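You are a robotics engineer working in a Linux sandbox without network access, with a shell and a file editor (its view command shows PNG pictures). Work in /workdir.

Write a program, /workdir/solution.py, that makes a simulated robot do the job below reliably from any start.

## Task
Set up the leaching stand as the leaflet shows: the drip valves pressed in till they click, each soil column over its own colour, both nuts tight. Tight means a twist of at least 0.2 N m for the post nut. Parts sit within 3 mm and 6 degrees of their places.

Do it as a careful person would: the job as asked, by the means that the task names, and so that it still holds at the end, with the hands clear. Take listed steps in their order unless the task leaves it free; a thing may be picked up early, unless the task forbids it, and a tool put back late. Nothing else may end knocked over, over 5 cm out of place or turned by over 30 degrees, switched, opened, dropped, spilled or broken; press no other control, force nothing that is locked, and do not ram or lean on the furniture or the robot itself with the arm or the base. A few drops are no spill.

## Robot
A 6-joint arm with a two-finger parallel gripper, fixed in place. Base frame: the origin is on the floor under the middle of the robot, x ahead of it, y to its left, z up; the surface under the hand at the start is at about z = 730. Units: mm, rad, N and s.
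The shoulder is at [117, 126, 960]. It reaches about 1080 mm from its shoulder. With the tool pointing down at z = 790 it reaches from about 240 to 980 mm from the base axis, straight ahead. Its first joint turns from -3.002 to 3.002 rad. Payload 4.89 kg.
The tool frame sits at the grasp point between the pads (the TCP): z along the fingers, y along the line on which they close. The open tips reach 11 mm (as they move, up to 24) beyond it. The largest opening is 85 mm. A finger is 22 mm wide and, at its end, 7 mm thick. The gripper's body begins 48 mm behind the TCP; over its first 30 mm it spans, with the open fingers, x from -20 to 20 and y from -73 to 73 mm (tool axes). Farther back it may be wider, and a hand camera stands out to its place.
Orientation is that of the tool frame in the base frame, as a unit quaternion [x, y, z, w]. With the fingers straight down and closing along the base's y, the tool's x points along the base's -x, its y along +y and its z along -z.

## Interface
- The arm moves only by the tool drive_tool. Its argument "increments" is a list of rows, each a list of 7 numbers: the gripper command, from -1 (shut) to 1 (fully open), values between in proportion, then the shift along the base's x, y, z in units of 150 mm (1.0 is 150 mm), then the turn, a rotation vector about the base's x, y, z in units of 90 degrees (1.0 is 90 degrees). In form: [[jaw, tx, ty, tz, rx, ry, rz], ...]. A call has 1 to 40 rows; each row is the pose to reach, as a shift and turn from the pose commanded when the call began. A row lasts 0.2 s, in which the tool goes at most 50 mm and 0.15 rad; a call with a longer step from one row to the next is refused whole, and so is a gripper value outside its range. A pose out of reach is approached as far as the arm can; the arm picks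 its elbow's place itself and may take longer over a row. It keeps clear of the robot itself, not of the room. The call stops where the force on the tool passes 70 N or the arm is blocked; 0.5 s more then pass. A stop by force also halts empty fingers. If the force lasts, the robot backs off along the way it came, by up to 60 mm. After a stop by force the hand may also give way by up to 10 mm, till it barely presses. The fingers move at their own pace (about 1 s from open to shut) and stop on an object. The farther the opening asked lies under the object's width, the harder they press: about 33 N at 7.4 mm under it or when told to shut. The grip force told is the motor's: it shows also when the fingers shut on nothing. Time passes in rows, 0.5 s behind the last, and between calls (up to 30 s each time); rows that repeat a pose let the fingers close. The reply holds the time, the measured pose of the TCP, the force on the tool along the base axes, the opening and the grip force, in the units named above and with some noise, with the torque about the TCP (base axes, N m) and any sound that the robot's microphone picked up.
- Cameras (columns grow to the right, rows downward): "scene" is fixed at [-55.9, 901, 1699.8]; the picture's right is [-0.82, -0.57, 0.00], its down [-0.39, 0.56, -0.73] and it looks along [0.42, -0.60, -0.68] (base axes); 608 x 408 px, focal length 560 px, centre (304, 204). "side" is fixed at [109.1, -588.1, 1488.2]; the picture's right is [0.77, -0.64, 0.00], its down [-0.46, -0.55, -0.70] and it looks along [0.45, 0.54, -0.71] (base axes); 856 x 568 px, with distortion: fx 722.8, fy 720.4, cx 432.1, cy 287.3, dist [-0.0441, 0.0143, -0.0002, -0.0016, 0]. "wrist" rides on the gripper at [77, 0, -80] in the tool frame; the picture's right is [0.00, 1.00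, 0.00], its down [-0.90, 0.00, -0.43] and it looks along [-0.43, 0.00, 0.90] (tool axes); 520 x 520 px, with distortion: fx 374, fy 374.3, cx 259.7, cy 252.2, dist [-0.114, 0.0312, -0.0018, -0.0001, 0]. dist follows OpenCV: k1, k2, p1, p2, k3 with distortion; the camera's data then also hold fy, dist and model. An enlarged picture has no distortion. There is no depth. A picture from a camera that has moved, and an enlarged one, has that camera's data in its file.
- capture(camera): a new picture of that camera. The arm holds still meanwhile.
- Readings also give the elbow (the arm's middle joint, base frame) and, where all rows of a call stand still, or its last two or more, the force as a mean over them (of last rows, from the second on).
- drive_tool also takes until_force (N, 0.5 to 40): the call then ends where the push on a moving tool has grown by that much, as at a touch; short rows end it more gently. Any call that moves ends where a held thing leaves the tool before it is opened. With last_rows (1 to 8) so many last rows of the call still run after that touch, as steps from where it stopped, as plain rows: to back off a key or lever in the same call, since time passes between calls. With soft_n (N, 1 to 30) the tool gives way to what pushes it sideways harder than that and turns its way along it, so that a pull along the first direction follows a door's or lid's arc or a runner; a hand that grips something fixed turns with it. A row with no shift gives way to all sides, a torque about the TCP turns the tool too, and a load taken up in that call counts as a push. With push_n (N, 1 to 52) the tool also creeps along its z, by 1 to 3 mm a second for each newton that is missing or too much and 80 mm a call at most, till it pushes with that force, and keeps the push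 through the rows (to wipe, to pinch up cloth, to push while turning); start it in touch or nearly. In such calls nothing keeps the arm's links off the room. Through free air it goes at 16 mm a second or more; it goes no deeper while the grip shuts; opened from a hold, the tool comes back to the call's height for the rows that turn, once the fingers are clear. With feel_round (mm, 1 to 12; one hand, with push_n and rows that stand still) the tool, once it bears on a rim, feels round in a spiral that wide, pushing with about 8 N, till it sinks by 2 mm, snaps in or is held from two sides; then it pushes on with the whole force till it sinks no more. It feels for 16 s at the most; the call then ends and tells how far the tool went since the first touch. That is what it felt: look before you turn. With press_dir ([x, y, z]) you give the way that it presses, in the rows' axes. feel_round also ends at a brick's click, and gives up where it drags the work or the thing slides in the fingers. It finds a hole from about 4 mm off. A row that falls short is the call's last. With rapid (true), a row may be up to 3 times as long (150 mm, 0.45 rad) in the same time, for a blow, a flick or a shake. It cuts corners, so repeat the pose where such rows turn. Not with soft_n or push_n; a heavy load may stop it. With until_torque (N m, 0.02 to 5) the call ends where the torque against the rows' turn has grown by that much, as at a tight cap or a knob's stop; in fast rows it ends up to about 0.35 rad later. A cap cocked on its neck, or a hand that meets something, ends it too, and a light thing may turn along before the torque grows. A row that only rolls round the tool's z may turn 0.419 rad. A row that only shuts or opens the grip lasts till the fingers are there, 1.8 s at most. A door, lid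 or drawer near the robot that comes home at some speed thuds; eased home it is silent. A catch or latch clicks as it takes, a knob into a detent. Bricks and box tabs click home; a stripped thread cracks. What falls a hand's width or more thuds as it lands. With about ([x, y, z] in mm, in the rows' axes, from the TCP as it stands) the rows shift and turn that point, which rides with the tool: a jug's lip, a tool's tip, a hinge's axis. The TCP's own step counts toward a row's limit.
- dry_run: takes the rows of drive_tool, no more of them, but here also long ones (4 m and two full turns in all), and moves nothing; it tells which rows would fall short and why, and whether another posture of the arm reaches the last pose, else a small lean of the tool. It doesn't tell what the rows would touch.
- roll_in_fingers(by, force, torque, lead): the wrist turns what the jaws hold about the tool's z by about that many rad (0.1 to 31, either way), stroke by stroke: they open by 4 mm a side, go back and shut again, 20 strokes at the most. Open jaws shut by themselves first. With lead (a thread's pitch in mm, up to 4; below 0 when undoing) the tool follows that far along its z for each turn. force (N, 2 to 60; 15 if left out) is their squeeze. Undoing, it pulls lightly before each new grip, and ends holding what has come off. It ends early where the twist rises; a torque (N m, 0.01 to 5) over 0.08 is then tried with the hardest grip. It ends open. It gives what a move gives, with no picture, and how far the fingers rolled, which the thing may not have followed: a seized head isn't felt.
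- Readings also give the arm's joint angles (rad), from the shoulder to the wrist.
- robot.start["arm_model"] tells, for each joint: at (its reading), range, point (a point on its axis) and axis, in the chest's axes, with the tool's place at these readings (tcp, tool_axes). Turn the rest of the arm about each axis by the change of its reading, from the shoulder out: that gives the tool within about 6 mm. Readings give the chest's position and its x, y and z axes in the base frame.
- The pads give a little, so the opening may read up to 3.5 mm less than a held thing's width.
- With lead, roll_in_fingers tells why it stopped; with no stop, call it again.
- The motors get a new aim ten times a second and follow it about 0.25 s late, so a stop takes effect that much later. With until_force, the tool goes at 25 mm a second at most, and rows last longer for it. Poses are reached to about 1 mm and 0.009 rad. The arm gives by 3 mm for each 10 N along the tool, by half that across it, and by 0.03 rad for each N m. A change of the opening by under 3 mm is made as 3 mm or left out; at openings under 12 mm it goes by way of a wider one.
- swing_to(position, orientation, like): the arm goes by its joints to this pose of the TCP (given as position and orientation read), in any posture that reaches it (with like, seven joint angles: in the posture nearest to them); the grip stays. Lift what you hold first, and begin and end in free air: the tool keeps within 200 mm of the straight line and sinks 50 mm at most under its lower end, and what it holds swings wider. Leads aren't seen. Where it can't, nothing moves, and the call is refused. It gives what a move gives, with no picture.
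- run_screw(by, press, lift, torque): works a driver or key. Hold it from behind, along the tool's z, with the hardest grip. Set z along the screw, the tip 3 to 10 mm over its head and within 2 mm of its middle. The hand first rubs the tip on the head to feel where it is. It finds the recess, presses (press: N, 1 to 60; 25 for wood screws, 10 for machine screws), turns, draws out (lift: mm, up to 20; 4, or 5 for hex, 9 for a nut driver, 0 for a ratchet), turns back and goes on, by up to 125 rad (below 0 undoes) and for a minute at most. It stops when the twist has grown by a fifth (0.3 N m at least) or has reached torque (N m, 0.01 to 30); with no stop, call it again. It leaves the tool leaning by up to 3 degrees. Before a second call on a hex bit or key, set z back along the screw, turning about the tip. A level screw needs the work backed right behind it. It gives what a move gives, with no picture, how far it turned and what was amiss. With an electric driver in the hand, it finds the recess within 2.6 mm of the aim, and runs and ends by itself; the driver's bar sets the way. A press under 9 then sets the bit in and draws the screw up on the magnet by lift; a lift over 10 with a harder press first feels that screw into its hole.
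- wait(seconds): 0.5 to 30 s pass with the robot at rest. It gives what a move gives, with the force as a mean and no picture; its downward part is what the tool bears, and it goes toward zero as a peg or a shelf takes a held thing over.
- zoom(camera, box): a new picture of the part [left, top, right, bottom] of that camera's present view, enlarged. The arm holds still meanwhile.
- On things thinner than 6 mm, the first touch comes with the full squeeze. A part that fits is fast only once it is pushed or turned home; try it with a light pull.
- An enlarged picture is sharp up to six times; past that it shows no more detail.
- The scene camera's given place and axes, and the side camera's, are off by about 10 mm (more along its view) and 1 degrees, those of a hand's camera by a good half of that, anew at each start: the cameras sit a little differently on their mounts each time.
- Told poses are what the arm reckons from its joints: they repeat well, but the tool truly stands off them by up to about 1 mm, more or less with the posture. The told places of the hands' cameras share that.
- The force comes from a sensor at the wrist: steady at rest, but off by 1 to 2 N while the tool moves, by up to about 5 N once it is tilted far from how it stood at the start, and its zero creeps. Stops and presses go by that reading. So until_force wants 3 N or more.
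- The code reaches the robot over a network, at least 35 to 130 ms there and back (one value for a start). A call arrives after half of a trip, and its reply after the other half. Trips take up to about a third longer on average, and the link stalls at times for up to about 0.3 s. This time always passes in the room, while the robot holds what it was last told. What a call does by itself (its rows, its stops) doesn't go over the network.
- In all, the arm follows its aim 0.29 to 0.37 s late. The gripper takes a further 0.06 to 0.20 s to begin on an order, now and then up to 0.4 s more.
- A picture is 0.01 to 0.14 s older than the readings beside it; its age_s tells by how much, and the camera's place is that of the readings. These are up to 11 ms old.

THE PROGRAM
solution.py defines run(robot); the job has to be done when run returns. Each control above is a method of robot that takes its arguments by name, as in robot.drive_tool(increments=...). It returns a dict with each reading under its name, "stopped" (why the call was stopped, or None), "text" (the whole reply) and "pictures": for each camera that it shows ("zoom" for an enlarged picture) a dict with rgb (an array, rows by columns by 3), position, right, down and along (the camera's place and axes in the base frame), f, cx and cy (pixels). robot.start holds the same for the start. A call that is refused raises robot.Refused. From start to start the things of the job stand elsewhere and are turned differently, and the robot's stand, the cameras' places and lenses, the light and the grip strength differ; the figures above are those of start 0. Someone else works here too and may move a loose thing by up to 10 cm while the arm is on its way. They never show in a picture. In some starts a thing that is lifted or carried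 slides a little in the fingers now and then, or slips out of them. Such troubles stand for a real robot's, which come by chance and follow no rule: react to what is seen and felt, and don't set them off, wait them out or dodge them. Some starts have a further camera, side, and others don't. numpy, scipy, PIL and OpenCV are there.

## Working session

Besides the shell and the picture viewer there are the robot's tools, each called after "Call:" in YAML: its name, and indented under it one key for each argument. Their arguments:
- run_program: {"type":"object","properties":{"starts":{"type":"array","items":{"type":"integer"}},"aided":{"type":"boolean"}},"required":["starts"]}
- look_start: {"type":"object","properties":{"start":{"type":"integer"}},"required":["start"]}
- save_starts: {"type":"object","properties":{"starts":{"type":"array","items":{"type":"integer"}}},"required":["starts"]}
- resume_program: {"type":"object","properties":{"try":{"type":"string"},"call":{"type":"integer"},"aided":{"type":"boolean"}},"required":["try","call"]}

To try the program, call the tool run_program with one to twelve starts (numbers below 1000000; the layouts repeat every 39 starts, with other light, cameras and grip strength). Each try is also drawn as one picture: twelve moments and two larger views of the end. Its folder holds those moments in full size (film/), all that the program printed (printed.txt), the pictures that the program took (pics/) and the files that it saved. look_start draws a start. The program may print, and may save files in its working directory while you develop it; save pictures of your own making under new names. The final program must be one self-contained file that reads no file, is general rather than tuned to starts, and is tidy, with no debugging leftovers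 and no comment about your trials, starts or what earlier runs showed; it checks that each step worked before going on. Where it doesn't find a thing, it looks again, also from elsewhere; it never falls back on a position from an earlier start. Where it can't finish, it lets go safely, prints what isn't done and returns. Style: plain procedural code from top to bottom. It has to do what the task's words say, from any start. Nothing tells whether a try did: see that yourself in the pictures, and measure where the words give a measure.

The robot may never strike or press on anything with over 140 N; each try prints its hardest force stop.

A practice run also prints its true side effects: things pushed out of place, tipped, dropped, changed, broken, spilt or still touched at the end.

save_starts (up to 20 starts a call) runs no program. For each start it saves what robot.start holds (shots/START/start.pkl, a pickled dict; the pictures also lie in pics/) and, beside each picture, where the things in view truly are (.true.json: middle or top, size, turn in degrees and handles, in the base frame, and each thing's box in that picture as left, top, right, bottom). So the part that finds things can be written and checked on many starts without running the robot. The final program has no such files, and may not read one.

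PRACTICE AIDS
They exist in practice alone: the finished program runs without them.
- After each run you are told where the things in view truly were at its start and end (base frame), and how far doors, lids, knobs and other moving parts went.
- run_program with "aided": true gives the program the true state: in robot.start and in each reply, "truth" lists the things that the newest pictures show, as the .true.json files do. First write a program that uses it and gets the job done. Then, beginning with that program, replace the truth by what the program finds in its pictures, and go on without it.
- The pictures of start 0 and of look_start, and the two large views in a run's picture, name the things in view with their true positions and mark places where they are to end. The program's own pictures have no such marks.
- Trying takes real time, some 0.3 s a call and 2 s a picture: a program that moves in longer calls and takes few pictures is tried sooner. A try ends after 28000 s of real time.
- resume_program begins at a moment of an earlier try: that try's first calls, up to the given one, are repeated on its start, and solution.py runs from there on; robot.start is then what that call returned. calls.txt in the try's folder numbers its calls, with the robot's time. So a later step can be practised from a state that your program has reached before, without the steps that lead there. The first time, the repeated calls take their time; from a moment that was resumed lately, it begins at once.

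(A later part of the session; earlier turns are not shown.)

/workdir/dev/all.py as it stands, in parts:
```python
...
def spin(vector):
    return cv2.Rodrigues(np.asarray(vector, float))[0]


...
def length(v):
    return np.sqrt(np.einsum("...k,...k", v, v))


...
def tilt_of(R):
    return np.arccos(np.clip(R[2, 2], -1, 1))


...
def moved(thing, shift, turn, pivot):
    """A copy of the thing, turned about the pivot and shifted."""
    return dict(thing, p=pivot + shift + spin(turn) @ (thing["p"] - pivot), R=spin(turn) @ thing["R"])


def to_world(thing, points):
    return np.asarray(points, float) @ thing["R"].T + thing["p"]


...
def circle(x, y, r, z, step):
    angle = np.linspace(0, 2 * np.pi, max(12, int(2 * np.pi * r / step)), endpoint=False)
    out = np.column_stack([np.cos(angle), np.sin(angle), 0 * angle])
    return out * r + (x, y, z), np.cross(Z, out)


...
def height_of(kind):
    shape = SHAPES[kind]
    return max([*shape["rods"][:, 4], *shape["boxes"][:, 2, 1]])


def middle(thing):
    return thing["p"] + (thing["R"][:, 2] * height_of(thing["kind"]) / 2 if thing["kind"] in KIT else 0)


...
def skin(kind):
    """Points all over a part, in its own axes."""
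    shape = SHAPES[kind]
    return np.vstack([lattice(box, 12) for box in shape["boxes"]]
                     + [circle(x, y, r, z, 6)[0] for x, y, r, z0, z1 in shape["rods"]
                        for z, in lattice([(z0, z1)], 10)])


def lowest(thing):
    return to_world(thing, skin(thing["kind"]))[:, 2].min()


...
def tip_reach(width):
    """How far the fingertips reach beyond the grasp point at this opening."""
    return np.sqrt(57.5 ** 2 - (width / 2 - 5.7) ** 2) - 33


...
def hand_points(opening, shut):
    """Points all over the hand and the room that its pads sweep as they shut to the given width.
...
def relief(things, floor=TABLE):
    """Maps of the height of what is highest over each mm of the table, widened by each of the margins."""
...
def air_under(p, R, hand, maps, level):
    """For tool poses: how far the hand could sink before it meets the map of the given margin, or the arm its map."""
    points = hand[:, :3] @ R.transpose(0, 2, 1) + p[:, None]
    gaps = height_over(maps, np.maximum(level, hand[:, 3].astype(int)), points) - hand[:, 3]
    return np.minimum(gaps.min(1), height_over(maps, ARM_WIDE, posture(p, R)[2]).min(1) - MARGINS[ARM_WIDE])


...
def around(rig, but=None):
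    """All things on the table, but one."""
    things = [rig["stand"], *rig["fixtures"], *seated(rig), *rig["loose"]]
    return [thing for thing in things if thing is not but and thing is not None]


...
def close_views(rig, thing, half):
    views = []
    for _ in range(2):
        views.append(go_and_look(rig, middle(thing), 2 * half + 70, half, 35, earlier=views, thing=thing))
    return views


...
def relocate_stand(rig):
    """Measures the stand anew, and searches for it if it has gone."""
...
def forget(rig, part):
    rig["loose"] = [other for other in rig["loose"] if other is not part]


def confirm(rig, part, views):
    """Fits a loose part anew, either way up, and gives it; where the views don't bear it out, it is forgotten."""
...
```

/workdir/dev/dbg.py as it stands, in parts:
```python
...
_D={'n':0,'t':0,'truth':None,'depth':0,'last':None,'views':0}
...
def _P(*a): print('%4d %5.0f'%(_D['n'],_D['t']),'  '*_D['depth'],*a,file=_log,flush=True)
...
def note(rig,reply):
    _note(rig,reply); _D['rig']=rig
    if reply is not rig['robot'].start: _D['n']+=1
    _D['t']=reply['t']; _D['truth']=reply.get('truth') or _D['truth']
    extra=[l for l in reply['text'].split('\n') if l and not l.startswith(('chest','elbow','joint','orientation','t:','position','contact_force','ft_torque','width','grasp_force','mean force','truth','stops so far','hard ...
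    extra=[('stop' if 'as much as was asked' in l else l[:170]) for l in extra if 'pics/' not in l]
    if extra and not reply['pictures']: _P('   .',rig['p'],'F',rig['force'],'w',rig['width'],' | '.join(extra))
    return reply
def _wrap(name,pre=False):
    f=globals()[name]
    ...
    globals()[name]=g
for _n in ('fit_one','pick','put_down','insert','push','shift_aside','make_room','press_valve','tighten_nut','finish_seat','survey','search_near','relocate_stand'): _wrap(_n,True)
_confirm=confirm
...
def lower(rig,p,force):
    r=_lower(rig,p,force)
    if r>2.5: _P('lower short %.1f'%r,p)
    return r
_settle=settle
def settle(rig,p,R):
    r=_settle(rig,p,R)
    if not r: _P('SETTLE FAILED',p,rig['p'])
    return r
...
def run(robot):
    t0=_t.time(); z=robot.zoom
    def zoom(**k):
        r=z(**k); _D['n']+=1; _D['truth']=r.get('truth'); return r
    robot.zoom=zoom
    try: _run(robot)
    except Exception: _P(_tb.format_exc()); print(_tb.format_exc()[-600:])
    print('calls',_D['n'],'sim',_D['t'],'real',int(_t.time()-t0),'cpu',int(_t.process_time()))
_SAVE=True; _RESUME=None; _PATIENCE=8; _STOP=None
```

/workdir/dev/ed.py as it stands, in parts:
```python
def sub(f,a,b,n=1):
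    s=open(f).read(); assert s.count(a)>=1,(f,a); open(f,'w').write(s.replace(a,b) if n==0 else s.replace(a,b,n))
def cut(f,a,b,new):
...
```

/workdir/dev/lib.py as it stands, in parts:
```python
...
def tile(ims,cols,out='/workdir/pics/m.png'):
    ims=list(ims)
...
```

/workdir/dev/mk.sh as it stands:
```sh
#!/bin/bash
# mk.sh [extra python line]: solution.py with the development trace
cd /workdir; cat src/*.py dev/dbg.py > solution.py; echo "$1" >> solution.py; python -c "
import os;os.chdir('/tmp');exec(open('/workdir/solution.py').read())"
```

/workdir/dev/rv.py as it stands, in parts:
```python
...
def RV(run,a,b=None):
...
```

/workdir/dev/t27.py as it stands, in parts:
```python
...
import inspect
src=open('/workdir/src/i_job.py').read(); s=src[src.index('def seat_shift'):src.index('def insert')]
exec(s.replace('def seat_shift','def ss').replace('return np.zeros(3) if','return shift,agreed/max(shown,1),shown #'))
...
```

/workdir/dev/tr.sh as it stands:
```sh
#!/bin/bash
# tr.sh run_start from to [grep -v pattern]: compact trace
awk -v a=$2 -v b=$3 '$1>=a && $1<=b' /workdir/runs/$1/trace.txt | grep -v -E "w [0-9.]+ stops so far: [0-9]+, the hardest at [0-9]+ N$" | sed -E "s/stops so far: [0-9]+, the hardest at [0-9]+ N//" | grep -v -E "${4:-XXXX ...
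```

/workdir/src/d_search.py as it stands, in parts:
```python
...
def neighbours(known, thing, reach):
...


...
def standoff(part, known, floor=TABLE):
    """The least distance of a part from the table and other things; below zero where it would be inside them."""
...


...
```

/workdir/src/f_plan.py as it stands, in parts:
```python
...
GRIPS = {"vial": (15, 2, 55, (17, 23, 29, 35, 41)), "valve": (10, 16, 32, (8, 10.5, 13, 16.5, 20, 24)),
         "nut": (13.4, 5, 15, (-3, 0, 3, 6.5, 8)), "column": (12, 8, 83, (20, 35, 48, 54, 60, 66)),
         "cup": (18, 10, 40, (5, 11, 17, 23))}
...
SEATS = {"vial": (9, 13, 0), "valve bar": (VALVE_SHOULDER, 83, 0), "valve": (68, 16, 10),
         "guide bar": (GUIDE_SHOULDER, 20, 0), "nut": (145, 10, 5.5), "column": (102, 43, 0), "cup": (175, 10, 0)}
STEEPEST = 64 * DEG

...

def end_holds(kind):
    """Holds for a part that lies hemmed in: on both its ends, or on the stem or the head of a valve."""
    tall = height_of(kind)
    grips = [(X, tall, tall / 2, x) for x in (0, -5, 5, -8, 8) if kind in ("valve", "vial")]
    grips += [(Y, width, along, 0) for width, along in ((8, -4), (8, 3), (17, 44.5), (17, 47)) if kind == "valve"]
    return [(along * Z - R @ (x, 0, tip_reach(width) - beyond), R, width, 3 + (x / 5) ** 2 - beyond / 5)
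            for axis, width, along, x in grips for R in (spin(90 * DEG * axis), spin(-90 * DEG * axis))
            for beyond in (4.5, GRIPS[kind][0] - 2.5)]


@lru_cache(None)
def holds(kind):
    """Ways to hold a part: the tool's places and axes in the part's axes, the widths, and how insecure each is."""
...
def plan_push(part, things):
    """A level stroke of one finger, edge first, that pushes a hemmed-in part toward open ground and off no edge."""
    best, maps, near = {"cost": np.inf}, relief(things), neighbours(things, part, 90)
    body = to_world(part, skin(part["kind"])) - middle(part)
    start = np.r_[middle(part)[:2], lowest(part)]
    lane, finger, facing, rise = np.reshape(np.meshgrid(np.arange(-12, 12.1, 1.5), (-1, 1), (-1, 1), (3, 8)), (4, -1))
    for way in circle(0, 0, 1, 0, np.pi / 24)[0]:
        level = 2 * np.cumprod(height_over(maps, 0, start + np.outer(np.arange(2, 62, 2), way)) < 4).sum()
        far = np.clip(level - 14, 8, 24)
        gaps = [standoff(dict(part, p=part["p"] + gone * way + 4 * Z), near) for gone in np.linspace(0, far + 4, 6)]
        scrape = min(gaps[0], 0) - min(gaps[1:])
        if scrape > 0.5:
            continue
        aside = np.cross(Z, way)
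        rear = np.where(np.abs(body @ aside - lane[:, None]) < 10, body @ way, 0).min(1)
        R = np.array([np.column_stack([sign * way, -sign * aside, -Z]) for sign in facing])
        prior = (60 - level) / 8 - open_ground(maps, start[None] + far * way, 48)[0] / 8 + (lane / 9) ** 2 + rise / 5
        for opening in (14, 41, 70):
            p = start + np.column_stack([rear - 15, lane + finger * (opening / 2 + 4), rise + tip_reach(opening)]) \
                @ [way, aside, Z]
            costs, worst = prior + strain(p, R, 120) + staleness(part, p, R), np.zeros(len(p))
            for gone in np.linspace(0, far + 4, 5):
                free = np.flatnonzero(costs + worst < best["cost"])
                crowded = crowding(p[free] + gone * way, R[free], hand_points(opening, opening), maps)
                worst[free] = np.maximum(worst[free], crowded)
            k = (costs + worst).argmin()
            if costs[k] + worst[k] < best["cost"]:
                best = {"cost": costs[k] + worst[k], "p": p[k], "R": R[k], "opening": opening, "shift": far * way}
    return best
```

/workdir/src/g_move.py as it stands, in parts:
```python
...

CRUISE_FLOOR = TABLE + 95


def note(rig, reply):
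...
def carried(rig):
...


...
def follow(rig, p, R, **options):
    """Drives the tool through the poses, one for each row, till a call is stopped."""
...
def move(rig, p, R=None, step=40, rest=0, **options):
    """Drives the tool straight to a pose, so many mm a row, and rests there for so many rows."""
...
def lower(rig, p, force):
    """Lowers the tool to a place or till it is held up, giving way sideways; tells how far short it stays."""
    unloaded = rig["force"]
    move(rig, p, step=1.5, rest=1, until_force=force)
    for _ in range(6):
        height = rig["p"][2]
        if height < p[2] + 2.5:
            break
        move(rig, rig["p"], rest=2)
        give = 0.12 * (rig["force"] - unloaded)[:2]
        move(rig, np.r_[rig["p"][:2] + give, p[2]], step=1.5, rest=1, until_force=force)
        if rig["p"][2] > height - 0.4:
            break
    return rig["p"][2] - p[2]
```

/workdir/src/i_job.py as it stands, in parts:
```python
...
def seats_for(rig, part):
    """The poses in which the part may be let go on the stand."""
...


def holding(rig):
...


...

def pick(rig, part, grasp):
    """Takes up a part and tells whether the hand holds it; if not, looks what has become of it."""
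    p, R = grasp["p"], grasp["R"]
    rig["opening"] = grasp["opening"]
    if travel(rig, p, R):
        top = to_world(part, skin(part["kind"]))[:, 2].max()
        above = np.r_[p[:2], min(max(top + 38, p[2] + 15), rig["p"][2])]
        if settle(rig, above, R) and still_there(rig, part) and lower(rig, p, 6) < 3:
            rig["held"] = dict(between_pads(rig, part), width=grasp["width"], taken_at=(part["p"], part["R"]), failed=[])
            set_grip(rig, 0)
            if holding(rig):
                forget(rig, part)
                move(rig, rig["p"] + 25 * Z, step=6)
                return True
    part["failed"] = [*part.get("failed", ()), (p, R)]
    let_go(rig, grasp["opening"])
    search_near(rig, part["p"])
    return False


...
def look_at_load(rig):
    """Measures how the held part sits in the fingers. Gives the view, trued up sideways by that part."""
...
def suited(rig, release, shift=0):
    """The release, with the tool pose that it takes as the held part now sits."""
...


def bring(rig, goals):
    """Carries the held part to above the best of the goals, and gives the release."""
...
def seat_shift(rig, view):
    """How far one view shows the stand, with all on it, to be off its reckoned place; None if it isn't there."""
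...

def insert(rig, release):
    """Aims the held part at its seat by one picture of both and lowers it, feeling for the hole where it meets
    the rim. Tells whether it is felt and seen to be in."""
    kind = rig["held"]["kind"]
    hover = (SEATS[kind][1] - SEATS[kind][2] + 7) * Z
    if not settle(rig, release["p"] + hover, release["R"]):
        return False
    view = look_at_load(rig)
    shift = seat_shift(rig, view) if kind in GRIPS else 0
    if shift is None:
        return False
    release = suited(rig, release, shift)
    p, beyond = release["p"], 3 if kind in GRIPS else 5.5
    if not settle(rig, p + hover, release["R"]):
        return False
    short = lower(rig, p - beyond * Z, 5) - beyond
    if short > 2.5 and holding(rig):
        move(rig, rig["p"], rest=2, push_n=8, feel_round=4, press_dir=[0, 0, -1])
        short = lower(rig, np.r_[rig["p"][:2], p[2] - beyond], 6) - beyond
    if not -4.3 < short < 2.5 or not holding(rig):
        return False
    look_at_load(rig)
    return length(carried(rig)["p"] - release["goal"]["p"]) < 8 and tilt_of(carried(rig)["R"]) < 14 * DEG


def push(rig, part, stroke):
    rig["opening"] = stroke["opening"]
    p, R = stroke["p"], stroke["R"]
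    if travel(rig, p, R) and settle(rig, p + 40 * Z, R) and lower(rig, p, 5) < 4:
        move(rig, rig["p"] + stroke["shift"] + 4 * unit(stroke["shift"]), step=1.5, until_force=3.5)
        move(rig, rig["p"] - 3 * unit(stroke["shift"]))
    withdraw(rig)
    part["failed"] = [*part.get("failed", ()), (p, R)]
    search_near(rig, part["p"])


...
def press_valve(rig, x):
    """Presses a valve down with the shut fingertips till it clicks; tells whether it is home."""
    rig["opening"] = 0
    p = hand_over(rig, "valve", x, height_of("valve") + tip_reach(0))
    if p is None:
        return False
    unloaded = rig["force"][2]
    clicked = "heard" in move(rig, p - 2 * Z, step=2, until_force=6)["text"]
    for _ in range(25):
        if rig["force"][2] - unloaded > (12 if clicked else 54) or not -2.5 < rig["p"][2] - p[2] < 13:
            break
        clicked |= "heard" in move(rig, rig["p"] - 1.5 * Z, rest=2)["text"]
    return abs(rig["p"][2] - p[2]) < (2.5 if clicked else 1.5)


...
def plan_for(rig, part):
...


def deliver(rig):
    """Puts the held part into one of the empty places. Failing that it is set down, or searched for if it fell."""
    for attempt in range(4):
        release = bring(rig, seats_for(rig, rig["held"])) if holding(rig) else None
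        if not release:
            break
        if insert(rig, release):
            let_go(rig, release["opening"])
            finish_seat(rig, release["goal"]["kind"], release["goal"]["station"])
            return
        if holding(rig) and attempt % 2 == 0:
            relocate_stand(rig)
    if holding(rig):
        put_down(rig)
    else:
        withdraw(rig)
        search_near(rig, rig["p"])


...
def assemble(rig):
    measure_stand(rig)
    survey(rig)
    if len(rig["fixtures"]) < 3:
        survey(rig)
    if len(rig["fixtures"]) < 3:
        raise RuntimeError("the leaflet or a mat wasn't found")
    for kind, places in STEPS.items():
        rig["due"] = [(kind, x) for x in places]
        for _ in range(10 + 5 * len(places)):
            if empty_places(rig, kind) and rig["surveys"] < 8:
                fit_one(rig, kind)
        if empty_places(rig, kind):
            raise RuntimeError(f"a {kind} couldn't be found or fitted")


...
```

View /workdir/pics/m.png

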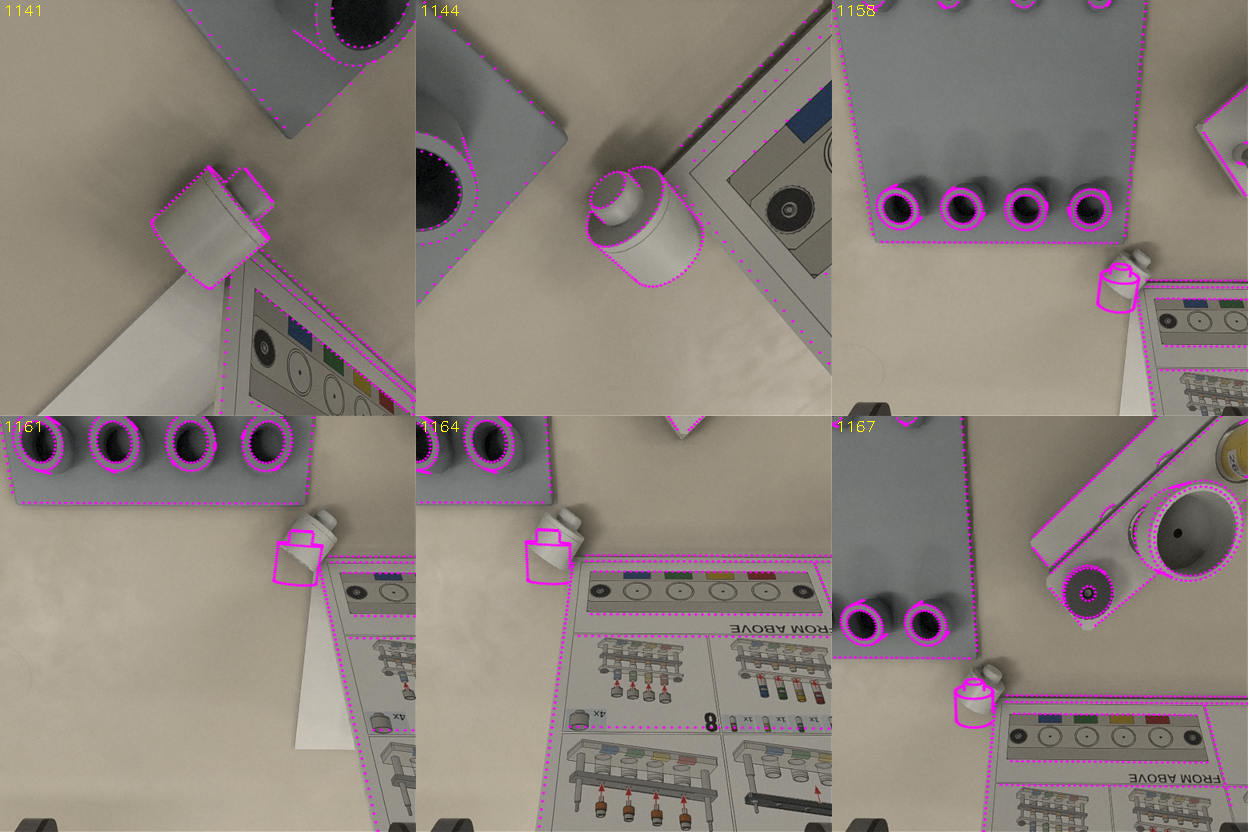

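```bash
cd /workdir/dev && cat ed.py && cat > t31.py <<'EOF'
from rv import *
rig=RV('021_start6',1173)[0]['rig']; part=rig['loose'][0]; things=around(rig,part)
maps,near=relief(things),neighbours(things,part,90); start=np.r_[middle(part)[:2], lowest(part)]; print(start,[t['kind'] for t in near])
body = to_world(part, skin(part["kind"])) - middle(part)
for way in circle(0,0,1,0,np.pi/12)[0]:
    gaps=[standoff(dict(part,p=part['p']+g*way+4*Z),near) for g in np.linspace(0,28,6)]
    aside=np.cross(Z,way); R=np.array([np.column_stack([s*way,-s*aside,-Z]) for s in (-1,1)])
    out=[]
    for op in (14,41):
      for f in (-1,1):
        p=np.tile(start+np.array([(body@way).min()-15,f*(op/2+4),8+tip_reach(op)])@[way,aside,Z],(2,1))
        out.append(np.round(air_under(p,R,hand_points(op,op),maps,0)).astype(int).tolist())
    print(way[:2].round(2),np.round(gaps,1),out)
EOF
python t31.py; grep -n "def standoff" -A8 ../src/d_search.py
```

```text
def sub(f,a,b,n=1):
    s=open(f).read(); assert s.count(a)>=1,(f,a); open(f,'w').write(s.replace(a,b) if n==0 else s.replace(a,b,n))
def cut(f,a,b,new):
    s=open(f).read(); i=s.index(a); j=s.index(b,i) if b else len(s); open(f,'w').write(s[:i]+new+s[j:])
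[ 773.14 -173.74  729.19] ['leaflet', 'holder mat']
[1. 0.] [ 3.2  1.2 -0.5 -2.8 -5.7 -6.2] [[-5, -5], [-5, -5], [-31, -31], [-7, -7]]
[0.97 0.26] [  3.2  -0.   -2.9  -4.8  -7.  -11.6] [[-5, -5], [-5, -5], [-1, -1], [-7, -7]]
[0.87 0.5 ] [  3.2   0.4  -3.8  -7.2 -10.3 -14.5] [[-1, -1], [-5, -5], [-1, -1], [-7, -7]]
[0.71 0.71] [  3.2   1.   -2.7  -6.7 -10.6 -14.6] [[-1, -1], [-5, -5], [-1, -6], [-7, -7]]
[0.5  0.87] [  3.2   0.4  -4.5  -7.9 -12.2 -14.6] [[-1, -1], [-5, -5], [-1, -1], [-7, -7]]
[0.26 0.97] [ 3.2 -0.2 -3.9 -6.3 -7.9 -9.2] [[7, 7], [-1, -1], [7, 7], [-31, -31]]
[0. 1.] [ 3.2 -0.4 -2.5 -2.9 -2.9 -2.9] [[7, 7], [-1, -1], [7, 7], [-31, -31]]
[-0.26  0.97] [ 3.2  0.6 -0.4  0.9  2.1  3.2] [[7, 7], [7, 7], [-60, -60], [-25, -25]]
[-0.5   0.87] [3.2 1.8 2.  3.2 3.2 3.2] [[-43, -43], [1, 1], [-84, -84], [-1, -1]]
[-0.71  0.71] [3.2 3.  3.2 3.2 3.2 3.2] [[-67, -67], [-18, -18], [-98, -98], [2, 2]]
[-0.87  0.5 ] [3.2 3.2 3.2 3.2 3.2 3.2] [[-60, -60], [-39, -39], [-84, -84], [-29, -29]]
[-0.97  0.26] [ 3.2  3.2  3.2  2.3  2.5 -0.5] [[-65, -65], [-44, -44], [-120, -77], [-44, -44]]
[-1.  0.] [ 3.2  3.2  2.3  1.5 -0.4 -0.5] [[-120, -60], [-115, -48], [-122, -60], [-48, -48]]
[-0.97 -0.26] [ 3.2  3.2 -0.4 -0.4 -0.4 -3.6] [[-113, -58], [-122, -58], [-108, -58], [-124, -58]]
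[-0.87 -0.5 ] [ 3.2  3.2  0.4 -1.4 -3.5 -3.5] [[-87, -47], [-106, -60], [-77, -47], [-120, -60]]
[-0.71 -0.71] [ 3.2  3.2  2.1 -0.4 -2.7 -3.5] [[-46, -37], [-73, -56], [-35, -35], [-91, -56]]
[-0.5  -0.87] [ 3.2  3.2  3.2  1.7 -0.4 -0.9] [[-30, -30], [-63, -63], [-23, -23], [-93, -93]]
[-0.26 -0.97] [3.2 3.2 3.2 3.2 3.2 2.8] [[-17, -17], [-53, -53], [-8, -8], [-89, -89]]
[-0. -1.] [3.2 3.2 3.2 3.2 3.2 3.2] [[-5, -5], [-32, -32], [-7, -7], [-72, -72]]
[ 0.26 -0.97] [3.2 3.2 3.2 3.2 3.2 3.2] [[-5, -5], [-22, -22], [-7, -7], [-58, -58]]
[ 0.5  -0.87] [3.2 3.2 3.2 3.2 3.2 3.2] [[-37, -5], [-5, -5], [-54, -7], [-35, -35]]
[ 0.71 -0.71] [3.2 3.2 3.2 3.2 3.2 3.2] [[-52, -5], [-52, -5], [-54, -7], [-8, -8]]
[ 0.87 -0.5 ] [3.2 3.2 3.2 2.4 2.4 2.1] [[-52, -5], [-52, -5], [-39, -31], [-54, -7]]
[ 0.97 -0.26] [ 3.2  2.   2.4 -0.4 -0.4 -2.9] [[-5, -5], [-37, -5], [-31, -31], [-54, -7]]
244:def standoff(part, known, floor=TABLE):
245-    """The least distance of a part from the table and other things; below zero where it would be inside them."""
246-    points = to_world(part, np.vstack([skin(part["kind"]), Z * height_of(part["kind"]) / 2]))
247-    return min([points[:, 2].min() - floor] + [distance_to(other, points).min() for other in known])
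248-
249-
250-def judge(guess, views, known):
251-    """The guess fitted to the views, with its merit: how well its outline, tints and rest agree with them."""
252-    views = showing(views, guess)
```

```bash
cd /workdir && cat > /tmp/e.py <<'EOF'
exec(open('dev/ed.py').read())
f='src/f_plan.py'
cut(f,'def end_holds','@lru_cache(None)\ndef holds','''def end_holds(kind):
    """Holds for a part that lies hemmed in: on both its ends, or on the stem or the head of a valve."""
    tall = height_of(kind)
    grips = [(X, tall, tall / 2, x) for x in (0, -5, 5, -8, 8) if kind != "column"]
    grips += [(Y, width, along, 0) for width, along in ((8, -4), (8, 3), (17, 44.5), (17, 47)) if kind == "valve"]
    return [(along * Z - R @ (x, 0, tip_reach(width) - beyond), R, width, 3 + (x / 5) ** 2 - min(beyond, 12) / 5)
            for axis, width, along, x in grips for R in (spin(90 * DEG * axis), spin(-90 * DEG * axis))
            for beyond in (GRIPS[kind][0] - 2.5, 4.5)[:1 if kind == "cup" else 2]]


''')
sub(f,'''    lane, finger, facing, rise = np.reshape(np.meshgrid(np.arange(-12, 12.1, 1.5), (-1, 1), (-1, 1), (3, 8)), (4, -1))
''','''    rises = [rise for rise in (3, 8, 12, 17) if rise < np.ptp(body[:, 2]) * 0.6]
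    lane, finger, facing, rise = np.reshape(np.meshgrid(np.arange(-12, 12.1, 1.5), (-1, 1), (-1, 1), rises), (4, -1))
''')
sub(f,'''STEEPEST =''','''# The heights at which the posts become as thick as the holes of each bar.
GATES = {"valve bar": GUIDE_SHOULDER, "guide bar": POST_TOP}
STEEPEST =''')
f='src/i_job.py'
sub(f,'''def pick(rig''','''def lift(rig, height):
    """Lifts the held part, unless it sticks; tells whether it came free."""
    start = rig["p"]
    move(rig, start + height * Z, step=5, until_force=10)
    free = rig["p"][2] > start[2] + height - 4 or not holding(rig)
    if not free:
        lower(rig, start, 20)
    return free


def pick(rig''')
sub(f,'''            if holding(rig):
                forget(rig, part)
                move(rig, rig["p"] + 25 * Z, step=6)
                return True
''','''            if holding(rig) and lift(rig, 25):
                forget(rig, part)
                return True
''')
cut(f,'def insert(','def push(','''def feel_down(rig, p, beyond):
    """Lowers the held part to a place, feeling for the hole where it meets a rim; tells how far short it stays."""
    short = lower(rig, p - beyond * Z, 5) - beyond
    if short > 2.5 and holding(rig):
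        move(rig, rig["p"], rest=2, push_n=8, feel_round=4, press_dir=[0, 0, -1])
        short = lower(rig, np.r_[rig["p"][:2], p[2] - beyond], 6) - beyond
    return short


def thread_bar(rig):
    """Eases a bar onto the thick parts of both posts. An end that catches tips the bar in the fingers;
    it is then swung to and fro round the other post while the bar is levelled."""
    for _ in range(4):
        feel_down(rig, rig["p"] + (TABLE + GATES[rig["held"]["kind"]] - 5.5 - carried(rig)["p"][2]) * Z, 0)
        look_at_load(rig)
        bar = carried(rig)
        if tilt_of(bar["R"]) < DEG or not holding(rig):
            return holding(rig)
        pivot = min(to_world(bar, np.outer(POSTS, X)), key=lambda hole: hole[2])
        poses = [moved(rig, 0, 0.5 * share * np.cross(bar["R"][:, 2], Z) + 0.03 * np.sin(4 * np.pi * share) * Z, pivot)
                 for share in np.linspace(0, 1, 44)]
        follow(rig, np.array([pose["p"] for pose in poses]), np.array([pose["R"] for pose in poses]))
        look_at_load(rig)
        move(rig, rig["p"], spin(np.cross(carried(rig)["R"][:, 2], Z)) @ rig["R"], rest=1)
    return False


def insert(rig, release):
    """Aims the held part at its seat by one picture of both, and lowers it. Tells whether it is felt and seen to be in."""
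    kind = rig["held"]["kind"]
    hover = (SEATS[kind][1] - SEATS[kind][2] + 7) * Z
    if not settle(rig, release["p"] + hover, release["R"]):
        return False
    view = look_at_load(rig)
    shift = seat_shift(rig, view) if kind in GRIPS else 0
    if shift is None:
        return False
    release = suited(rig, release, shift)
    if not settle(rig, release["p"] + hover, release["R"]):
        return False
    if kind in GRIPS:
        short = feel_down(rig, release["p"], 3)
    elif thread_bar(rig):
        short = feel_down(rig, np.r_[rig["p"][:2], suited(rig, release)["p"][2]], 5.5)
    else:
        return False
    if not -4.3 < short < 2.5 or not holding(rig):
        return False
    look_at_load(rig)
    return length(carried(rig)["p"] - release["goal"]["p"]) < 8 and tilt_of(carried(rig)["R"]) < 14 * DEG


''')
sub(f,'''    unloaded = rig["force"][2]
    clicked = "heard" in move(rig, p - 2 * Z, step=2, until_force=6)["text"]
    for _ in range(25):
        if rig["force"][2] - unloaded > (12 if clicked else 54) or not -2.5 < rig["p"][2] - p[2] < 13:
            break
        clicked |= "heard" in move(rig, rig["p"] - 1.5 * Z, rest=2)["text"]
''','''    unloaded = rig["force"]
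    clicked = "heard" in move(rig, p - 2 * Z, step=2, until_force=6)["text"]
    for _ in range(25):
        load = rig["force"] - unloaded
        if load[2] > (12 if clicked else 54) or not -2.5 < rig["p"][2] - p[2] < 13:
            break
        clicked |= "heard" in move(rig, rig["p"] + np.r_[GIVE * load[:2], -1.5], rest=2)["text"]
''')
sub(f,'''        if insert(rig, release):
            let_go''','''        if insert(rig, release) or holding(rig) and not lift(rig, SEATS[rig["held"]["kind"]][1]):
            let_go''')
f='src/g_move.py'
sub(f,'CRUISE_FLOOR = TABLE + 95\n','CRUISE_FLOOR = TABLE + 95\nGIVE = 0.12  # mm that the tool is moved aside for each N that pushes it sideways\n')
sub(f,'give = 0.12 *','give = GIVE *')
f='dev/dbg.py'
sub(f,"'fit_one','pick',","'fit_one','pick','thread_bar',")
sub(f,"    return reply\n","    _D['end']=[l for l in reply['text'].split('\\n') if l.startswith('hardest press')] or _D.get('end')\n    if 'heard: snap' in reply['text']: _P('   before',_D['last'],_D['end'])\n    _D['last']=(rig['p'],rig['force'])\n    return reply\n")
sub(f,"_settle=settle\n","_lift=lift\ndef lift(rig,h):\n    r=_lift(rig,h)\n    if not r: _P('LIFT FAILED')\n    return r\n_settle=settle\n")
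sub(f,"int(_t.process_time()))","int(_t.process_time()),_D.get('end'))")
EOF
python /tmp/e.py && cat dev/res.sh && ls runs/021_start17/rig* && dev/res.sh 021_start17 313 '_STOP="guide bar"'
```

```text
#!/bin/bash
# res.sh run_start call [extra]: solution.py that resumes from that saved state
/workdir/dev/mk.sh "_RESUME='$(base64 -w0 /workdir/runs/$1/rig$(printf %04d $2).pkl)'; $3"
runs/021_start17/rig0115.pkl
runs/021_start17/rig0140.pkl
runs/021_start17/rig0182.pkl
runs/021_start17/rig0222.pkl
runs/021_start17/rig0268.pkl
runs/021_start17/rig0313.pkl
```

Call:
resume_program:
  try: "021_start17"
  call: 313
  aided: true

```text
start 17: the program ran to its end; ended at 1379 s after 389 calls; force stops 1, the hardest at 70 N; side effects: none; picture: runs/026_start17/film.png
truly, at the start (base frame, mm): leaching stand middle [537.0, 1.0, 807.0], turned -104.0 degrees; collecting vial middle [535.0, 227.0, 765.0], turned -112.0 degrees; collecting vial middle [540.0, 279.0, 765.0], turned 115.0 degrees; collecting vial middle [693.0, 164.0, 745.0], turned -180.0 degrees; collecting vial middle [411.0, 228.0, 744.0], turned 91.0 degrees; valve bar middle [595.0, 337.0, 751.0], turned 1.0 degrees; guide bar middle [594.0, 407.0, 750.0], turned 1.0 degrees; red soil column middle [595.0, -402.0, 779.0], turned 7.0 degrees; reservoir cup middle [522.0, -245.0, 758.0], turned -42.0 degrees; yellow soil column middle [738.0, -183.0, 779.0], turned -36.0 degrees; reservoir cup middle [510.0, -366.0, 758.0], turned -89.0 degrees; green soil column middle [650.0, -234.0, 779.0], turned -130.0 degrees; reservoir cup middle [793.0, -310.0, 748.0], turned -89.0 degrees; blue soil column middle [732.0, -240.0, 779.0], turned -58.0 degrees; reservoir cup middle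 [469.0, -465.0, 748.0], turned -177.0 degrees; drip valve middle [656.0, -344.0, 748.0], turned -78.0 degrees
truly, at the end (base frame, mm): leaching stand middle [535.0, 2.0, 807.0], turned -105.0 degrees; collecting vial middle [529.0, -25.0, 766.0], turned 74.0 degrees; collecting vial middle [543.0, 29.0, 766.0], turned -38.0 degrees; collecting vial middle [515.0, -78.0, 766.0], turned -159.0 degrees; collecting vial middle [557.0, 82.0, 766.0], turned 148.0 degrees; valve bar middle [536.0, 2.0, 808.0], turned -105.0 degrees; guide bar middle [594.0, 407.0, 750.0], turned 1.0 degrees; red soil column middle [595.0, -402.0, 779.0], turned 7.0 degrees; reservoir cup middle [522.0, -245.0, 758.0], turned -42.0 degrees; yellow soil column middle [738.0, -183.0, 779.0], turned -36.0 degrees; reservoir cup middle [510.0, -366.0, 758.0], turned -89.0 degrees; green soil column middle [650.0, -234.0, 779.0], turned -130.0 degrees; reservoir cup middle [793.0, -310.0, 748.0], turned -89.0 degrees; blue soil column middle [732.0, -240.0, 779.0], turned -58.0 degrees; reservoir cup middle [469.0, -465.0, 748.0], turned -177.0 degrees; drip valve middle [543.0, 29.0, 819.0], turned -49.0 degrees
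Stopped: dev stop. Not fitted: guide bar, nut, nut, column, column, column, column, cup, cup, cup, cup.
calls 388 sim 1378.5 real 1036 cpu 196 None
```

```bash
cd /workdir; dev/tr.sh 026_start17 0 110 | cut -c1-170 | head -60; grep -E "before|FAILED" runs/026_start17/trace.txt | cut -c1-200
```

```text
0 fit_one valve bar
6 confirm <valve bar [595. 337.5 751.] ax[0 -2 100] m0.81 s0.81 T[0 -.5 0]>
6 pick valve bar {c0.1 p[595. 337.2 768.2] tilt0 o54}
13 pick -> True
17 load d [0 0 .3] rot .2 s0.82 T[.1 -.3 .4]
17 insert {c0.2 p[536.5 1.3 826.] tilt0 o50}
22 load d [-.3 0 .1] rot -.1 s0.82 T[-.1 -.5 .1]
26 thread_bar 
29 load d [.3 0 -.2] rot -1.6 s0.83 T[.1 -.3 -.1]
32 load d [.2 0 .1] rot -2.0 s0.84 T[.1 -.5 .4]
35 load d [-.1 0 -.1] rot -1.4 s0.83 T[.1 -.7 .5]
38 load d [-.2 0 -.1] rot -1.7 s0.83 T[.1 -.3 -.1]
41 load d [.3 0 .3] rot -.2 s0.84 T[.2 -.7 .5]
41 thread_bar -> True
42 . [535. -.1 876.4] F [-1. -4.9 -1.8] w 36.0 stop
44 . [535.2 0 874.3] F [-2.2 -5. 0] w 36.0 stop
46 . [535.3 0 869.9] F [-.8 .2 -.9] w 36.0 stop
48 . [535.2 .1 866.4] F [-2. -5. -1.1] w 36.0 stop
50 . [535.2 0 864.2] F [-2. -5.4 -.3] w 36.0 stop
52 . [535. .2 862.8] F [-.7 -1.2 -.2] w 36.0 stop
54 . [535.2 -.1 860.2] F [-.9 -1.1 -1.5] w 36.0 stop
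54 lower short 39.7 [535.1 0 820.5]
55 . [534.3 -.5 825.9] F [-2.1 -3.6 3.3] w 36.3 the tool went since the first touch: [-1.0, -.8, .2] | stopped in row 3: it sank and bears again, or is held from two side
56 . [534.3 -.4 825.5] F [-.6 0 1.7] w 36.3 stop
58 . [534.3 -.4 825.5] F [-.4 .1 1.8] w 36.3 stop
58 lower short 5.0 [534.3 -.5 820.5]
59 load d [-.7 0 -.6] rot -.0 s0.83 T[0 -.8 0]
59 insert -> True
61 finish_seat valve bar .0
68 seat valve bar .0 [-1.2 .4 -.2] tilt .1 s0.80 T[-.4 -1.2 .3]
68 fit_one valve
74 confirm <valve [670.8 -172.1 740.6] ax[6 99 -12] m0.64 s0.64>
74 pick valve {c5.9 p[675.3 -158.7 760.4] tilt38 o27}
80 pick -> True
84 load d [-.3 0 -.2] rot .8 s0.54 T-
84 insert {c1.9 p[577.6 80.4 840.7] tilt59 o34}
89 load d [.3 0 .2] rot .0 s0.52 T-
92 . [577.4 80.5 844.2] F [4.4 .2 2.4] w 19.5 stop
94 . [577.5 80.5 843.9] F [5. 1.2 1.6] w 19.5 stop
94 lower short 6.1 [577.2 80.6 837.8]
95 . [578.1 80.7 835.1] F [4.5 1.1 6.5] w 19.5 the tool went since the first touch: [.9, -.5, -5.3] | stopped in row 3: it sank and bears again, or is held from two sides
97 load d [-.1 0 -.1] rot .0 s0.55 T-
97 insert -> True
99 finish_seat valve -82.5
99 press_valve -82.5
104 . [556.6 82.1 868.6] F [.9 -.2 1.2] w .0 stop
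109 . [556.6 81.9 863.8] F [.5 .7 8.1] w .0 heard: snap
109 before (array([557.6, 82.1, 866.9]), array([-.5, -.4, 12.])) None
 109   734           before (array([557.6,  82.1, 866.9]), array([-0.5, -0.4, 12. ])) None
 202   958           before (array([542.9,  28.6, 867.1]), array([-2.2,  0.9, 24. ])) None
 291  1172           before (array([529.6, -24.3, 867.1]), array([-1.6,  1.7, 22.9])) None
 377  1360           before (array([516.7, -79. , 866.9]), array([-1.3,  1.1, 21.8])) None
```

```bash
cd /workdir && cat > /tmp/e.py <<'EOF'
exec(open('dev/ed.py').read())
f='src/i_job.py'
cut(f,'def thread_bar','def insert(','''def thread_bar(rig):
    """Eases a bar onto the thick parts of both posts. An end that catches tips the bar in the fingers;
    the bar is then jiggled round the other post, and levelled."""
    for _ in range(4):
        feel_down(rig, rig["p"] + (TABLE + GATES[rig["held"]["kind"]] - 5.5 - carried(rig)["p"][2]) * Z, 0)
        look_at_load(rig)
        bar = carried(rig)
        if tilt_of(bar["R"]) < 0.8 * DEG or not holding(rig):
            return holding(rig)
        pivot = min(to_world(bar, np.outer(POSTS, X)), key=lambda hole: hole[2])
        poses = [moved(rig, 1.5 * np.sin(5 * phase) * bar["R"][:, 0], 0.025 * np.sin(phase) * Z, pivot)
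                 for phase in np.linspace(0, 2 * np.pi, 22)]
        for _ in range(2):
            follow(rig, np.array([pose["p"] for pose in poses]), np.array([pose["R"] for pose in poses]))
        look_at_load(rig)
        level = moved(rig, 0, np.cross(carried(rig)["R"][:, 2], Z), middle(carried(rig)))
        move(rig, level["p"], level["R"], rest=1)
    return False


''')
sub(f,'''        rig["due"] = [(kind, x) for x in places]
''','''        rig["due"] = [(kind, x) for x in places]
        relocate_stand(rig)
''')
EOF
python /tmp/e.py && cat > dev/x_thread.py <<'EOF'
def fit_one(rig,kind):
    guess=[p for p in rig['loose'] if p['kind']==kind][0]; part=confirm(rig,guess,close_views(rig,guess,160)); plan=plan_for(rig,part); pick(rig,part,plan['grasp'])
    true=dict(rig['stand'])
    for dx,dy,yaw in ((0,0,0),(0,1.2,0.5),(1.5,0,0),(1.2,-1,0.5),(-1.2,1,-0.5),(0,0,0.7),(-1,-1.5,-0.3),(0,2,0)):
        rig['stand']=moved(true,true['R']@(dx,dy,0),yaw*DEG*Z,true['p']); _P('=========',dx,dy,yaw)
        release=bring(rig,seats_for(rig,rig['held'])); insert(rig,release)
        if not lift(rig,SEATS[kind][1]+5): break
    raise RuntimeError('dev stop')
EOF
dev/res.sh 021_start17 313 && cat dev/x_thread.py >> solution.py
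```

```text
(no output)
```

Call:
resume_program:
  try: "021_start17"
  call: 313
  aided: true

```text
start 17: the program ran to its end; ended at 1111 s after 304 calls; force stops 0; side effects: none; picture: runs/027_start17/film.png
truly, at the start (base frame, mm): leaching stand middle [537.0, 1.0, 807.0], turned -104.0 degrees; collecting vial middle [535.0, 227.0, 765.0], turned -112.0 degrees; collecting vial middle [540.0, 279.0, 765.0], turned 115.0 degrees; collecting vial middle [693.0, 164.0, 745.0], turned -180.0 degrees; collecting vial middle [411.0, 228.0, 744.0], turned 91.0 degrees; valve bar middle [595.0, 337.0, 751.0], turned 1.0 degrees; guide bar middle [594.0, 407.0, 750.0], turned 1.0 degrees; red soil column middle [595.0, -402.0, 779.0], turned 7.0 degrees; reservoir cup middle [522.0, -245.0, 758.0], turned -42.0 degrees; yellow soil column middle [738.0, -183.0, 779.0], turned -36.0 degrees; reservoir cup middle [510.0, -366.0, 758.0], turned -89.0 degrees; green soil column middle [650.0, -234.0, 779.0], turned -130.0 degrees; reservoir cup middle [793.0, -310.0, 748.0], turned -89.0 degrees; blue soil column middle [732.0, -240.0, 779.0], turned -58.0 degrees; reservoir cup middle [469.0, -465.0, 748.0], turned -177.0 degrees; drip valve middle [656.0, -344.0, 748.0], turned -78.0 degrees
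truly, at the end (base frame, mm): leaching stand middle [535.0, 2.0, 807.0], turned -104.0 degrees; collecting vial middle [529.0, -25.0, 766.0], turned 75.0 degrees; collecting vial middle [542.0, 29.0, 766.0], turned -38.0 degrees; collecting vial middle [515.0, -78.0, 766.0], turned -158.0 degrees; collecting vial middle [556.0, 82.0, 766.0], turned 149.0 degrees; valve bar middle [596.0, 337.0, 751.0], turned 1.0 degrees; guide bar middle [594.0, 407.0, 750.0], turned 1.0 degrees; red soil column middle [595.0, -402.0, 779.0], turned 7.0 degrees; reservoir cup middle [522.0, -245.0, 758.0], turned -42.0 degrees; yellow soil column middle [738.0, -183.0, 779.0], turned -36.0 degrees; reservoir cup middle [510.0, -366.0, 758.0], turned -89.0 degrees; green soil column middle [650.0, -234.0, 779.0], turned -130.0 degrees; reservoir cup middle [793.0, -310.0, 748.0], turned -89.0 degrees; blue soil column middle [732.0, -240.0, 779.0], turned -58.0 degrees; reservoir cup middle [469.0, -465.0, 748.0], turned -177.0 degrees; drip valve middle [656.0, -344.0, 748.0], turned -78.0 degrees
Stopped: dev stop. Not fitted: valve bar, valve, valve, valve, valve, guide bar, nut, nut, column, column, column, column, cup, cup, cup, cup.
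calls 303 sim 1110.6 real 853 cpu 58 None
```

```bash
cd /workdir; dev/tr.sh 027_start17 0 1100 'insert  ' | cut -c1-90 | sed -E 's/load d \[[^]]*\]//; s/ s0.*//; s/ w 36.. stop//' | tr '\n' ';' | sed 's/=====*/\n==/g' | cut -c1-900; grep -h "70 N" runs/026_start17/trace.txt | cut -c1-150
```

```text
0 relocate_stand ;13 fit stand d [-1.3 .5 0] rot [0 0 -.6];13 relocate_stand ;26 fit stand d [-.1 0 0] rot [0 0 0];32 confirm <valve bar [595.6 337.3 750.6] ax[0 1 100] m0.77;32 pick valve bar {c0.1 p[595.6 337.4 767.8] tilt0 o54};41 pick -> True;41 
== 0 0 0;45  rot .2;50  rot .0;53 thread_bar ;56  rot -.1;56 thread_bar -> True;58 . [534.9 2. 824.7] F [.4 -.9 1.6];60 . [534.9 2. 824.7] F [.5 -.8 2.2];60 lower short 6.0 [535.1 1.8 818.7];61  rot .1;61 insert -> True;62 
== 0 1.2 .5;66  rot -.1;68  rot -.0;69 thread_bar ;72  rot -2.5;75  rot -.8;78  rot -1.3;81  rot -1.2;84  rot .0;84 thread_bar -> True;86 . [535. 0 824.6] F [.7 -.6 .9];88 . [535. .1 824.7] F [.6 -1. .7];88 lower short 5.7 [535. .2 819.];89  rot -.0;89 insert -> True;90 
== 1.5 0 0;94  rot .0;99  rot .0;103 thread_bar ;106  rot -.0;106 thread_bar -> True;107 . [533.8 -1. 880.3] F [.2 .1 -.5];109 . [533.9 -.8 880.2] F [.1 .1 -.6];109 lower short 60.9 [533.9 -1. 819.3];110 . [534.7 .1 824.3] F [.8 2.8 3.2] w 36.0 the tool went since the first touch: [.5, 1.2;111 . [534.7 .1 824.3] F [.8 .4 1.5];113 . [534.6 .1 824.3] F [.9 .1 1.4];113 lower short 5.0 [534.7 .1 819.3];114  rot -.1;114 insert -> True;115 
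== 1.2 -1 .5;119  rot -.0;124  rot -.0;125 thread_bar ;126 . [533. -.8 886.4] F [-.6 .1 1.5];128 . [533.1 -.6 886.] F [.1 .6 -.3];131  rot 1.1;134  rot .7;137  rot .1;137 thread_bar -> True;139 . [533.6 -.3 824.5] F [1.1 1. -.1];141 . [533.9 -.3 824.1] F [.3 .7 1.];143 . [533.9 -.3 824.1] F [.4 .8 1.6];143 lower short 5.1 [533.9 -.4 819.];144  rot -.1;144 insert -> True;145 
== -1.2 1 -.5;149  rot -.0;154  rot -.1;158 thread_bar ;159 . [535.5 1.2 886.6] F [-1.4 -1. 1.8];161 . [535.5 1.2 886.6] F [-.9 -.8 1.8];161 lower short 4.2 [535.7 .8 882.4];162 . [534.1 -1.3 870.5] F [-1.7 -1.6 4.5] w 36.0 the tool went since the first touch: [-1;163 . [534. -1.3 870.5] F [-.7 -.5 -2.4];164  rot 2.6;167  rot -.0;170  rot 4.9;173  rot -.0;176  rot -.0;176 thread_bar -> True;178 . [534.6 2.5 824.2] F [.6 -.2 .8];180 . [534.5 2.5 824.2] F [.1 -.2 1.];180 lower short 4.9 [534.8 2.2 819.3];181  rot -.1;181 insert -> True;182 
== 0 0 .7;186  rot -.0;189  rot -.0;193 thread_bar ;196  rot -1.5;199  rot -1.4;202  rot -.4;205  rot -.9;208  rot -1.0;211  rot -1.5;214  rot -.5;214 thread_bar -> True;215 . [535.1 1.4 872.] F [-3.6 -2.8 -1.];217 . [535.1 1.4 862.1] F [-.5 -.2 -1.2];219 . [535.1 1.5 841.8] F [-.5 0 -1.1];221 . [535.2 1.4 833.] F [-.8 .7 -.9];223 . [535.3 1.5 825.] F [-3.5 -3.3 -.2];225 . [535. 1.4 824.5] F [-2.7 -2.4 1.1];227 . [535.1 1.4 824.5] F [-3.1 -2.7 .4];227 lower short 5.6 [535. 1.5 818.9];228  rot .2;228 insert -> True;229 
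== -1 -1.5 -.3;233  rot .1;236  rot -.0;237 thread_bar ;238 . [533.5 1.9 886.1] F [-.4 -.4 -.7];241  rot -1.3;244  rot -.9;247  rot -.0;247 thread_bar -> True;249 . [533.8 .8 824.4] F [.7 -.6 1.1];251 . [533.8 .9 824.3] F [.4 -.8 .8];251 lower short 5.3 [533.9 1.1 819.];252  rot .2;252 insert -> True;253 
== 0 2 0;257  rot -.0;262  rot -.0;266 thread_bar ;267 . [536.1 .4 887.2] F [-1.2 0 -.5];269 . [535.6 .4 886.4] F [-.8 .3 .1];271 . [535.1 0 885.3] F [-.9 -.1 -.6];274  rot 1.1;277  rot .8;280  rot .1;280 thread_bar -> True;281 . [534.9 .8 861.3] F [-.8 0 -1.6];283 . [535.2 1.1 833.5] F [-1.9 -.1 0];285 . [535. 1.3 824.4] F [-.9 .6 .6];287 . [534.9 .9 824.4] F [-1.3 .8 1.];287 lower short 5.6 [535. .7 818.8];288  rot .0;288 insert -> True;289 put_down ;293  rot -.1;296 . [596.9 337.4 767.3] F [.4 .2 -1.1];298 . [597.1 337.3 767.2] F [-.7 -.3 1.8];298 lower short 8.5 [597.1 337.4 758.7];
 291  1172           . [529.8 -23.8 863.5] F [-6.4  0.3 26.7] w 0.0 heard: snap | stopped in row 3: the force on the tool passed its limit at 70 N (th
```

```bash
cd /workdir && cat > /tmp/e.py <<'EOF'
exec(open('dev/ed.py').read())
f='src/i_job.py'
cut(f,'def thread_bar','def insert(','''def thread_bar(rig):
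    """Eases a bar onto the thick parts of both posts. An end that catches tips the bar in the fingers;
    the bar is then jiggled round the other post, and levelled."""
    for _ in range(7):
        short = lower(rig, rig["p"] + (TABLE + GATES[rig["held"]["kind"]] - 6 - carried(rig)["p"][2]) * Z, 5)
        look_at_load(rig)
        bar = carried(rig)
        if not holding(rig) or short < 2 and tilt_of(bar["R"]) < 0.8 * DEG:
            return holding(rig)
        pivot = min(to_world(bar, np.outer(POSTS, X)), key=lambda hole: hole[2])
        poses = [moved(rig, 1.5 * np.sin(5 * phase) * bar["R"][:, 0] - Z, 0.028 * np.sin(phase) * Z, pivot)
                 for phase in np.linspace(0, 4 * np.pi, 44)]
        follow(rig, np.array([pose["p"] for pose in poses]), np.array([pose["R"] for pose in poses]))
        look_at_load(rig)
        level = moved(rig, Z, np.cross(carried(rig)["R"][:, 2], Z), middle(carried(rig)))
        move(rig, level["p"], level["R"], rest=1)
    return False


''')
sub(f,'for _ in range(25):','for _ in range(35):')
sub(f,'load[:2], -1.5]','load[:2], -1.1]')
EOF
python /tmp/e.py && dev/res.sh 021_start17 313 && cat dev/x_thread.py >> solution.py; grep "fit_one  guide" runs/021_start22/trace.txt
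cat > dev/th.sh <<'EOF'
/workdir/dev/tr.sh $1 0 1100 'insert  |stop$|lower short [56]\.' | cut -c1-90 | sed -E 's/^[0-9]+ //;s/load d \[[^]]*\] rot//; s/ s0.*//; s/.*since the first.*/FEEL/' | tr '\n' ';' | sed 's/=====*/\n==/g' | cut -c1-500
EOF
chmod +x dev/th.sh
```

```text
 691  1416  fit_one  guide bar
```

Call:
resume_program:
  try: "021_start17"
  call: 313

```text
start 17: the program ran to its end; ended at 1187 s after 341 calls; force stops 0; side effects: none; picture: runs/028_start17/film.png
truly, at the start (base frame, mm): leaching stand middle [537.0, 1.0, 807.0], turned -104.0 degrees; collecting vial middle [535.0, 227.0, 765.0], turned -112.0 degrees; collecting vial middle [540.0, 279.0, 765.0], turned 115.0 degrees; collecting vial middle [693.0, 164.0, 745.0], turned -180.0 degrees; collecting vial middle [411.0, 228.0, 744.0], turned 91.0 degrees; valve bar middle [595.0, 337.0, 751.0], turned 1.0 degrees; guide bar middle [594.0, 407.0, 750.0], turned 1.0 degrees; red soil column middle [595.0, -402.0, 779.0], turned 7.0 degrees; reservoir cup middle [522.0, -245.0, 758.0], turned -42.0 degrees; yellow soil column middle [738.0, -183.0, 779.0], turned -36.0 degrees; reservoir cup middle [510.0, -366.0, 758.0], turned -89.0 degrees; green soil column middle [650.0, -234.0, 779.0], turned -130.0 degrees; reservoir cup middle [793.0, -310.0, 748.0], turned -89.0 degrees; blue soil column middle [732.0, -240.0, 779.0], turned -58.0 degrees; reservoir cup middle [469.0, -465.0, 748.0], turned -177.0 degrees; drip valve middle [656.0, -344.0, 748.0], turned -78.0 degrees
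truly, at the end (base frame, mm): leaching stand middle [535.0, 0.0, 807.0], turned -104.0 degrees; collecting vial middle [529.0, -27.0, 766.0], turned 74.0 degrees; collecting vial middle [543.0, 26.0, 766.0], turned -38.0 degrees; collecting vial middle [515.0, -79.0, 766.0], turned -158.0 degrees; collecting vial middle [557.0, 80.0, 766.0], turned 148.0 degrees; valve bar middle [596.0, 337.0, 751.0], turned 1.0 degrees; guide bar middle [594.0, 407.0, 750.0], turned 1.0 degrees; red soil column middle [595.0, -402.0, 779.0], turned 7.0 degrees; reservoir cup middle [522.0, -245.0, 758.0], turned -42.0 degrees; yellow soil column middle [738.0, -183.0, 779.0], turned -36.0 degrees; reservoir cup middle [510.0, -366.0, 758.0], turned -89.0 degrees; green soil column middle [650.0, -234.0, 779.0], turned -130.0 degrees; reservoir cup middle [793.0, -310.0, 748.0], turned -89.0 degrees; blue soil column middle [732.0, -240.0, 779.0], turned -58.0 degrees; reservoir cup middle [469.0, -465.0, 748.0], turned -177.0 degrees; drip valve middle [656.0, -344.0, 748.0], turned -78.0 degrees
Stopped: dev stop. Not fitted: valve bar, valve, valve, valve, valve, guide bar, nut, nut, column, column, column, column, cup, cup, cup, cup.
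calls 340 sim 1187.0 real 1015 cpu 60 None
```

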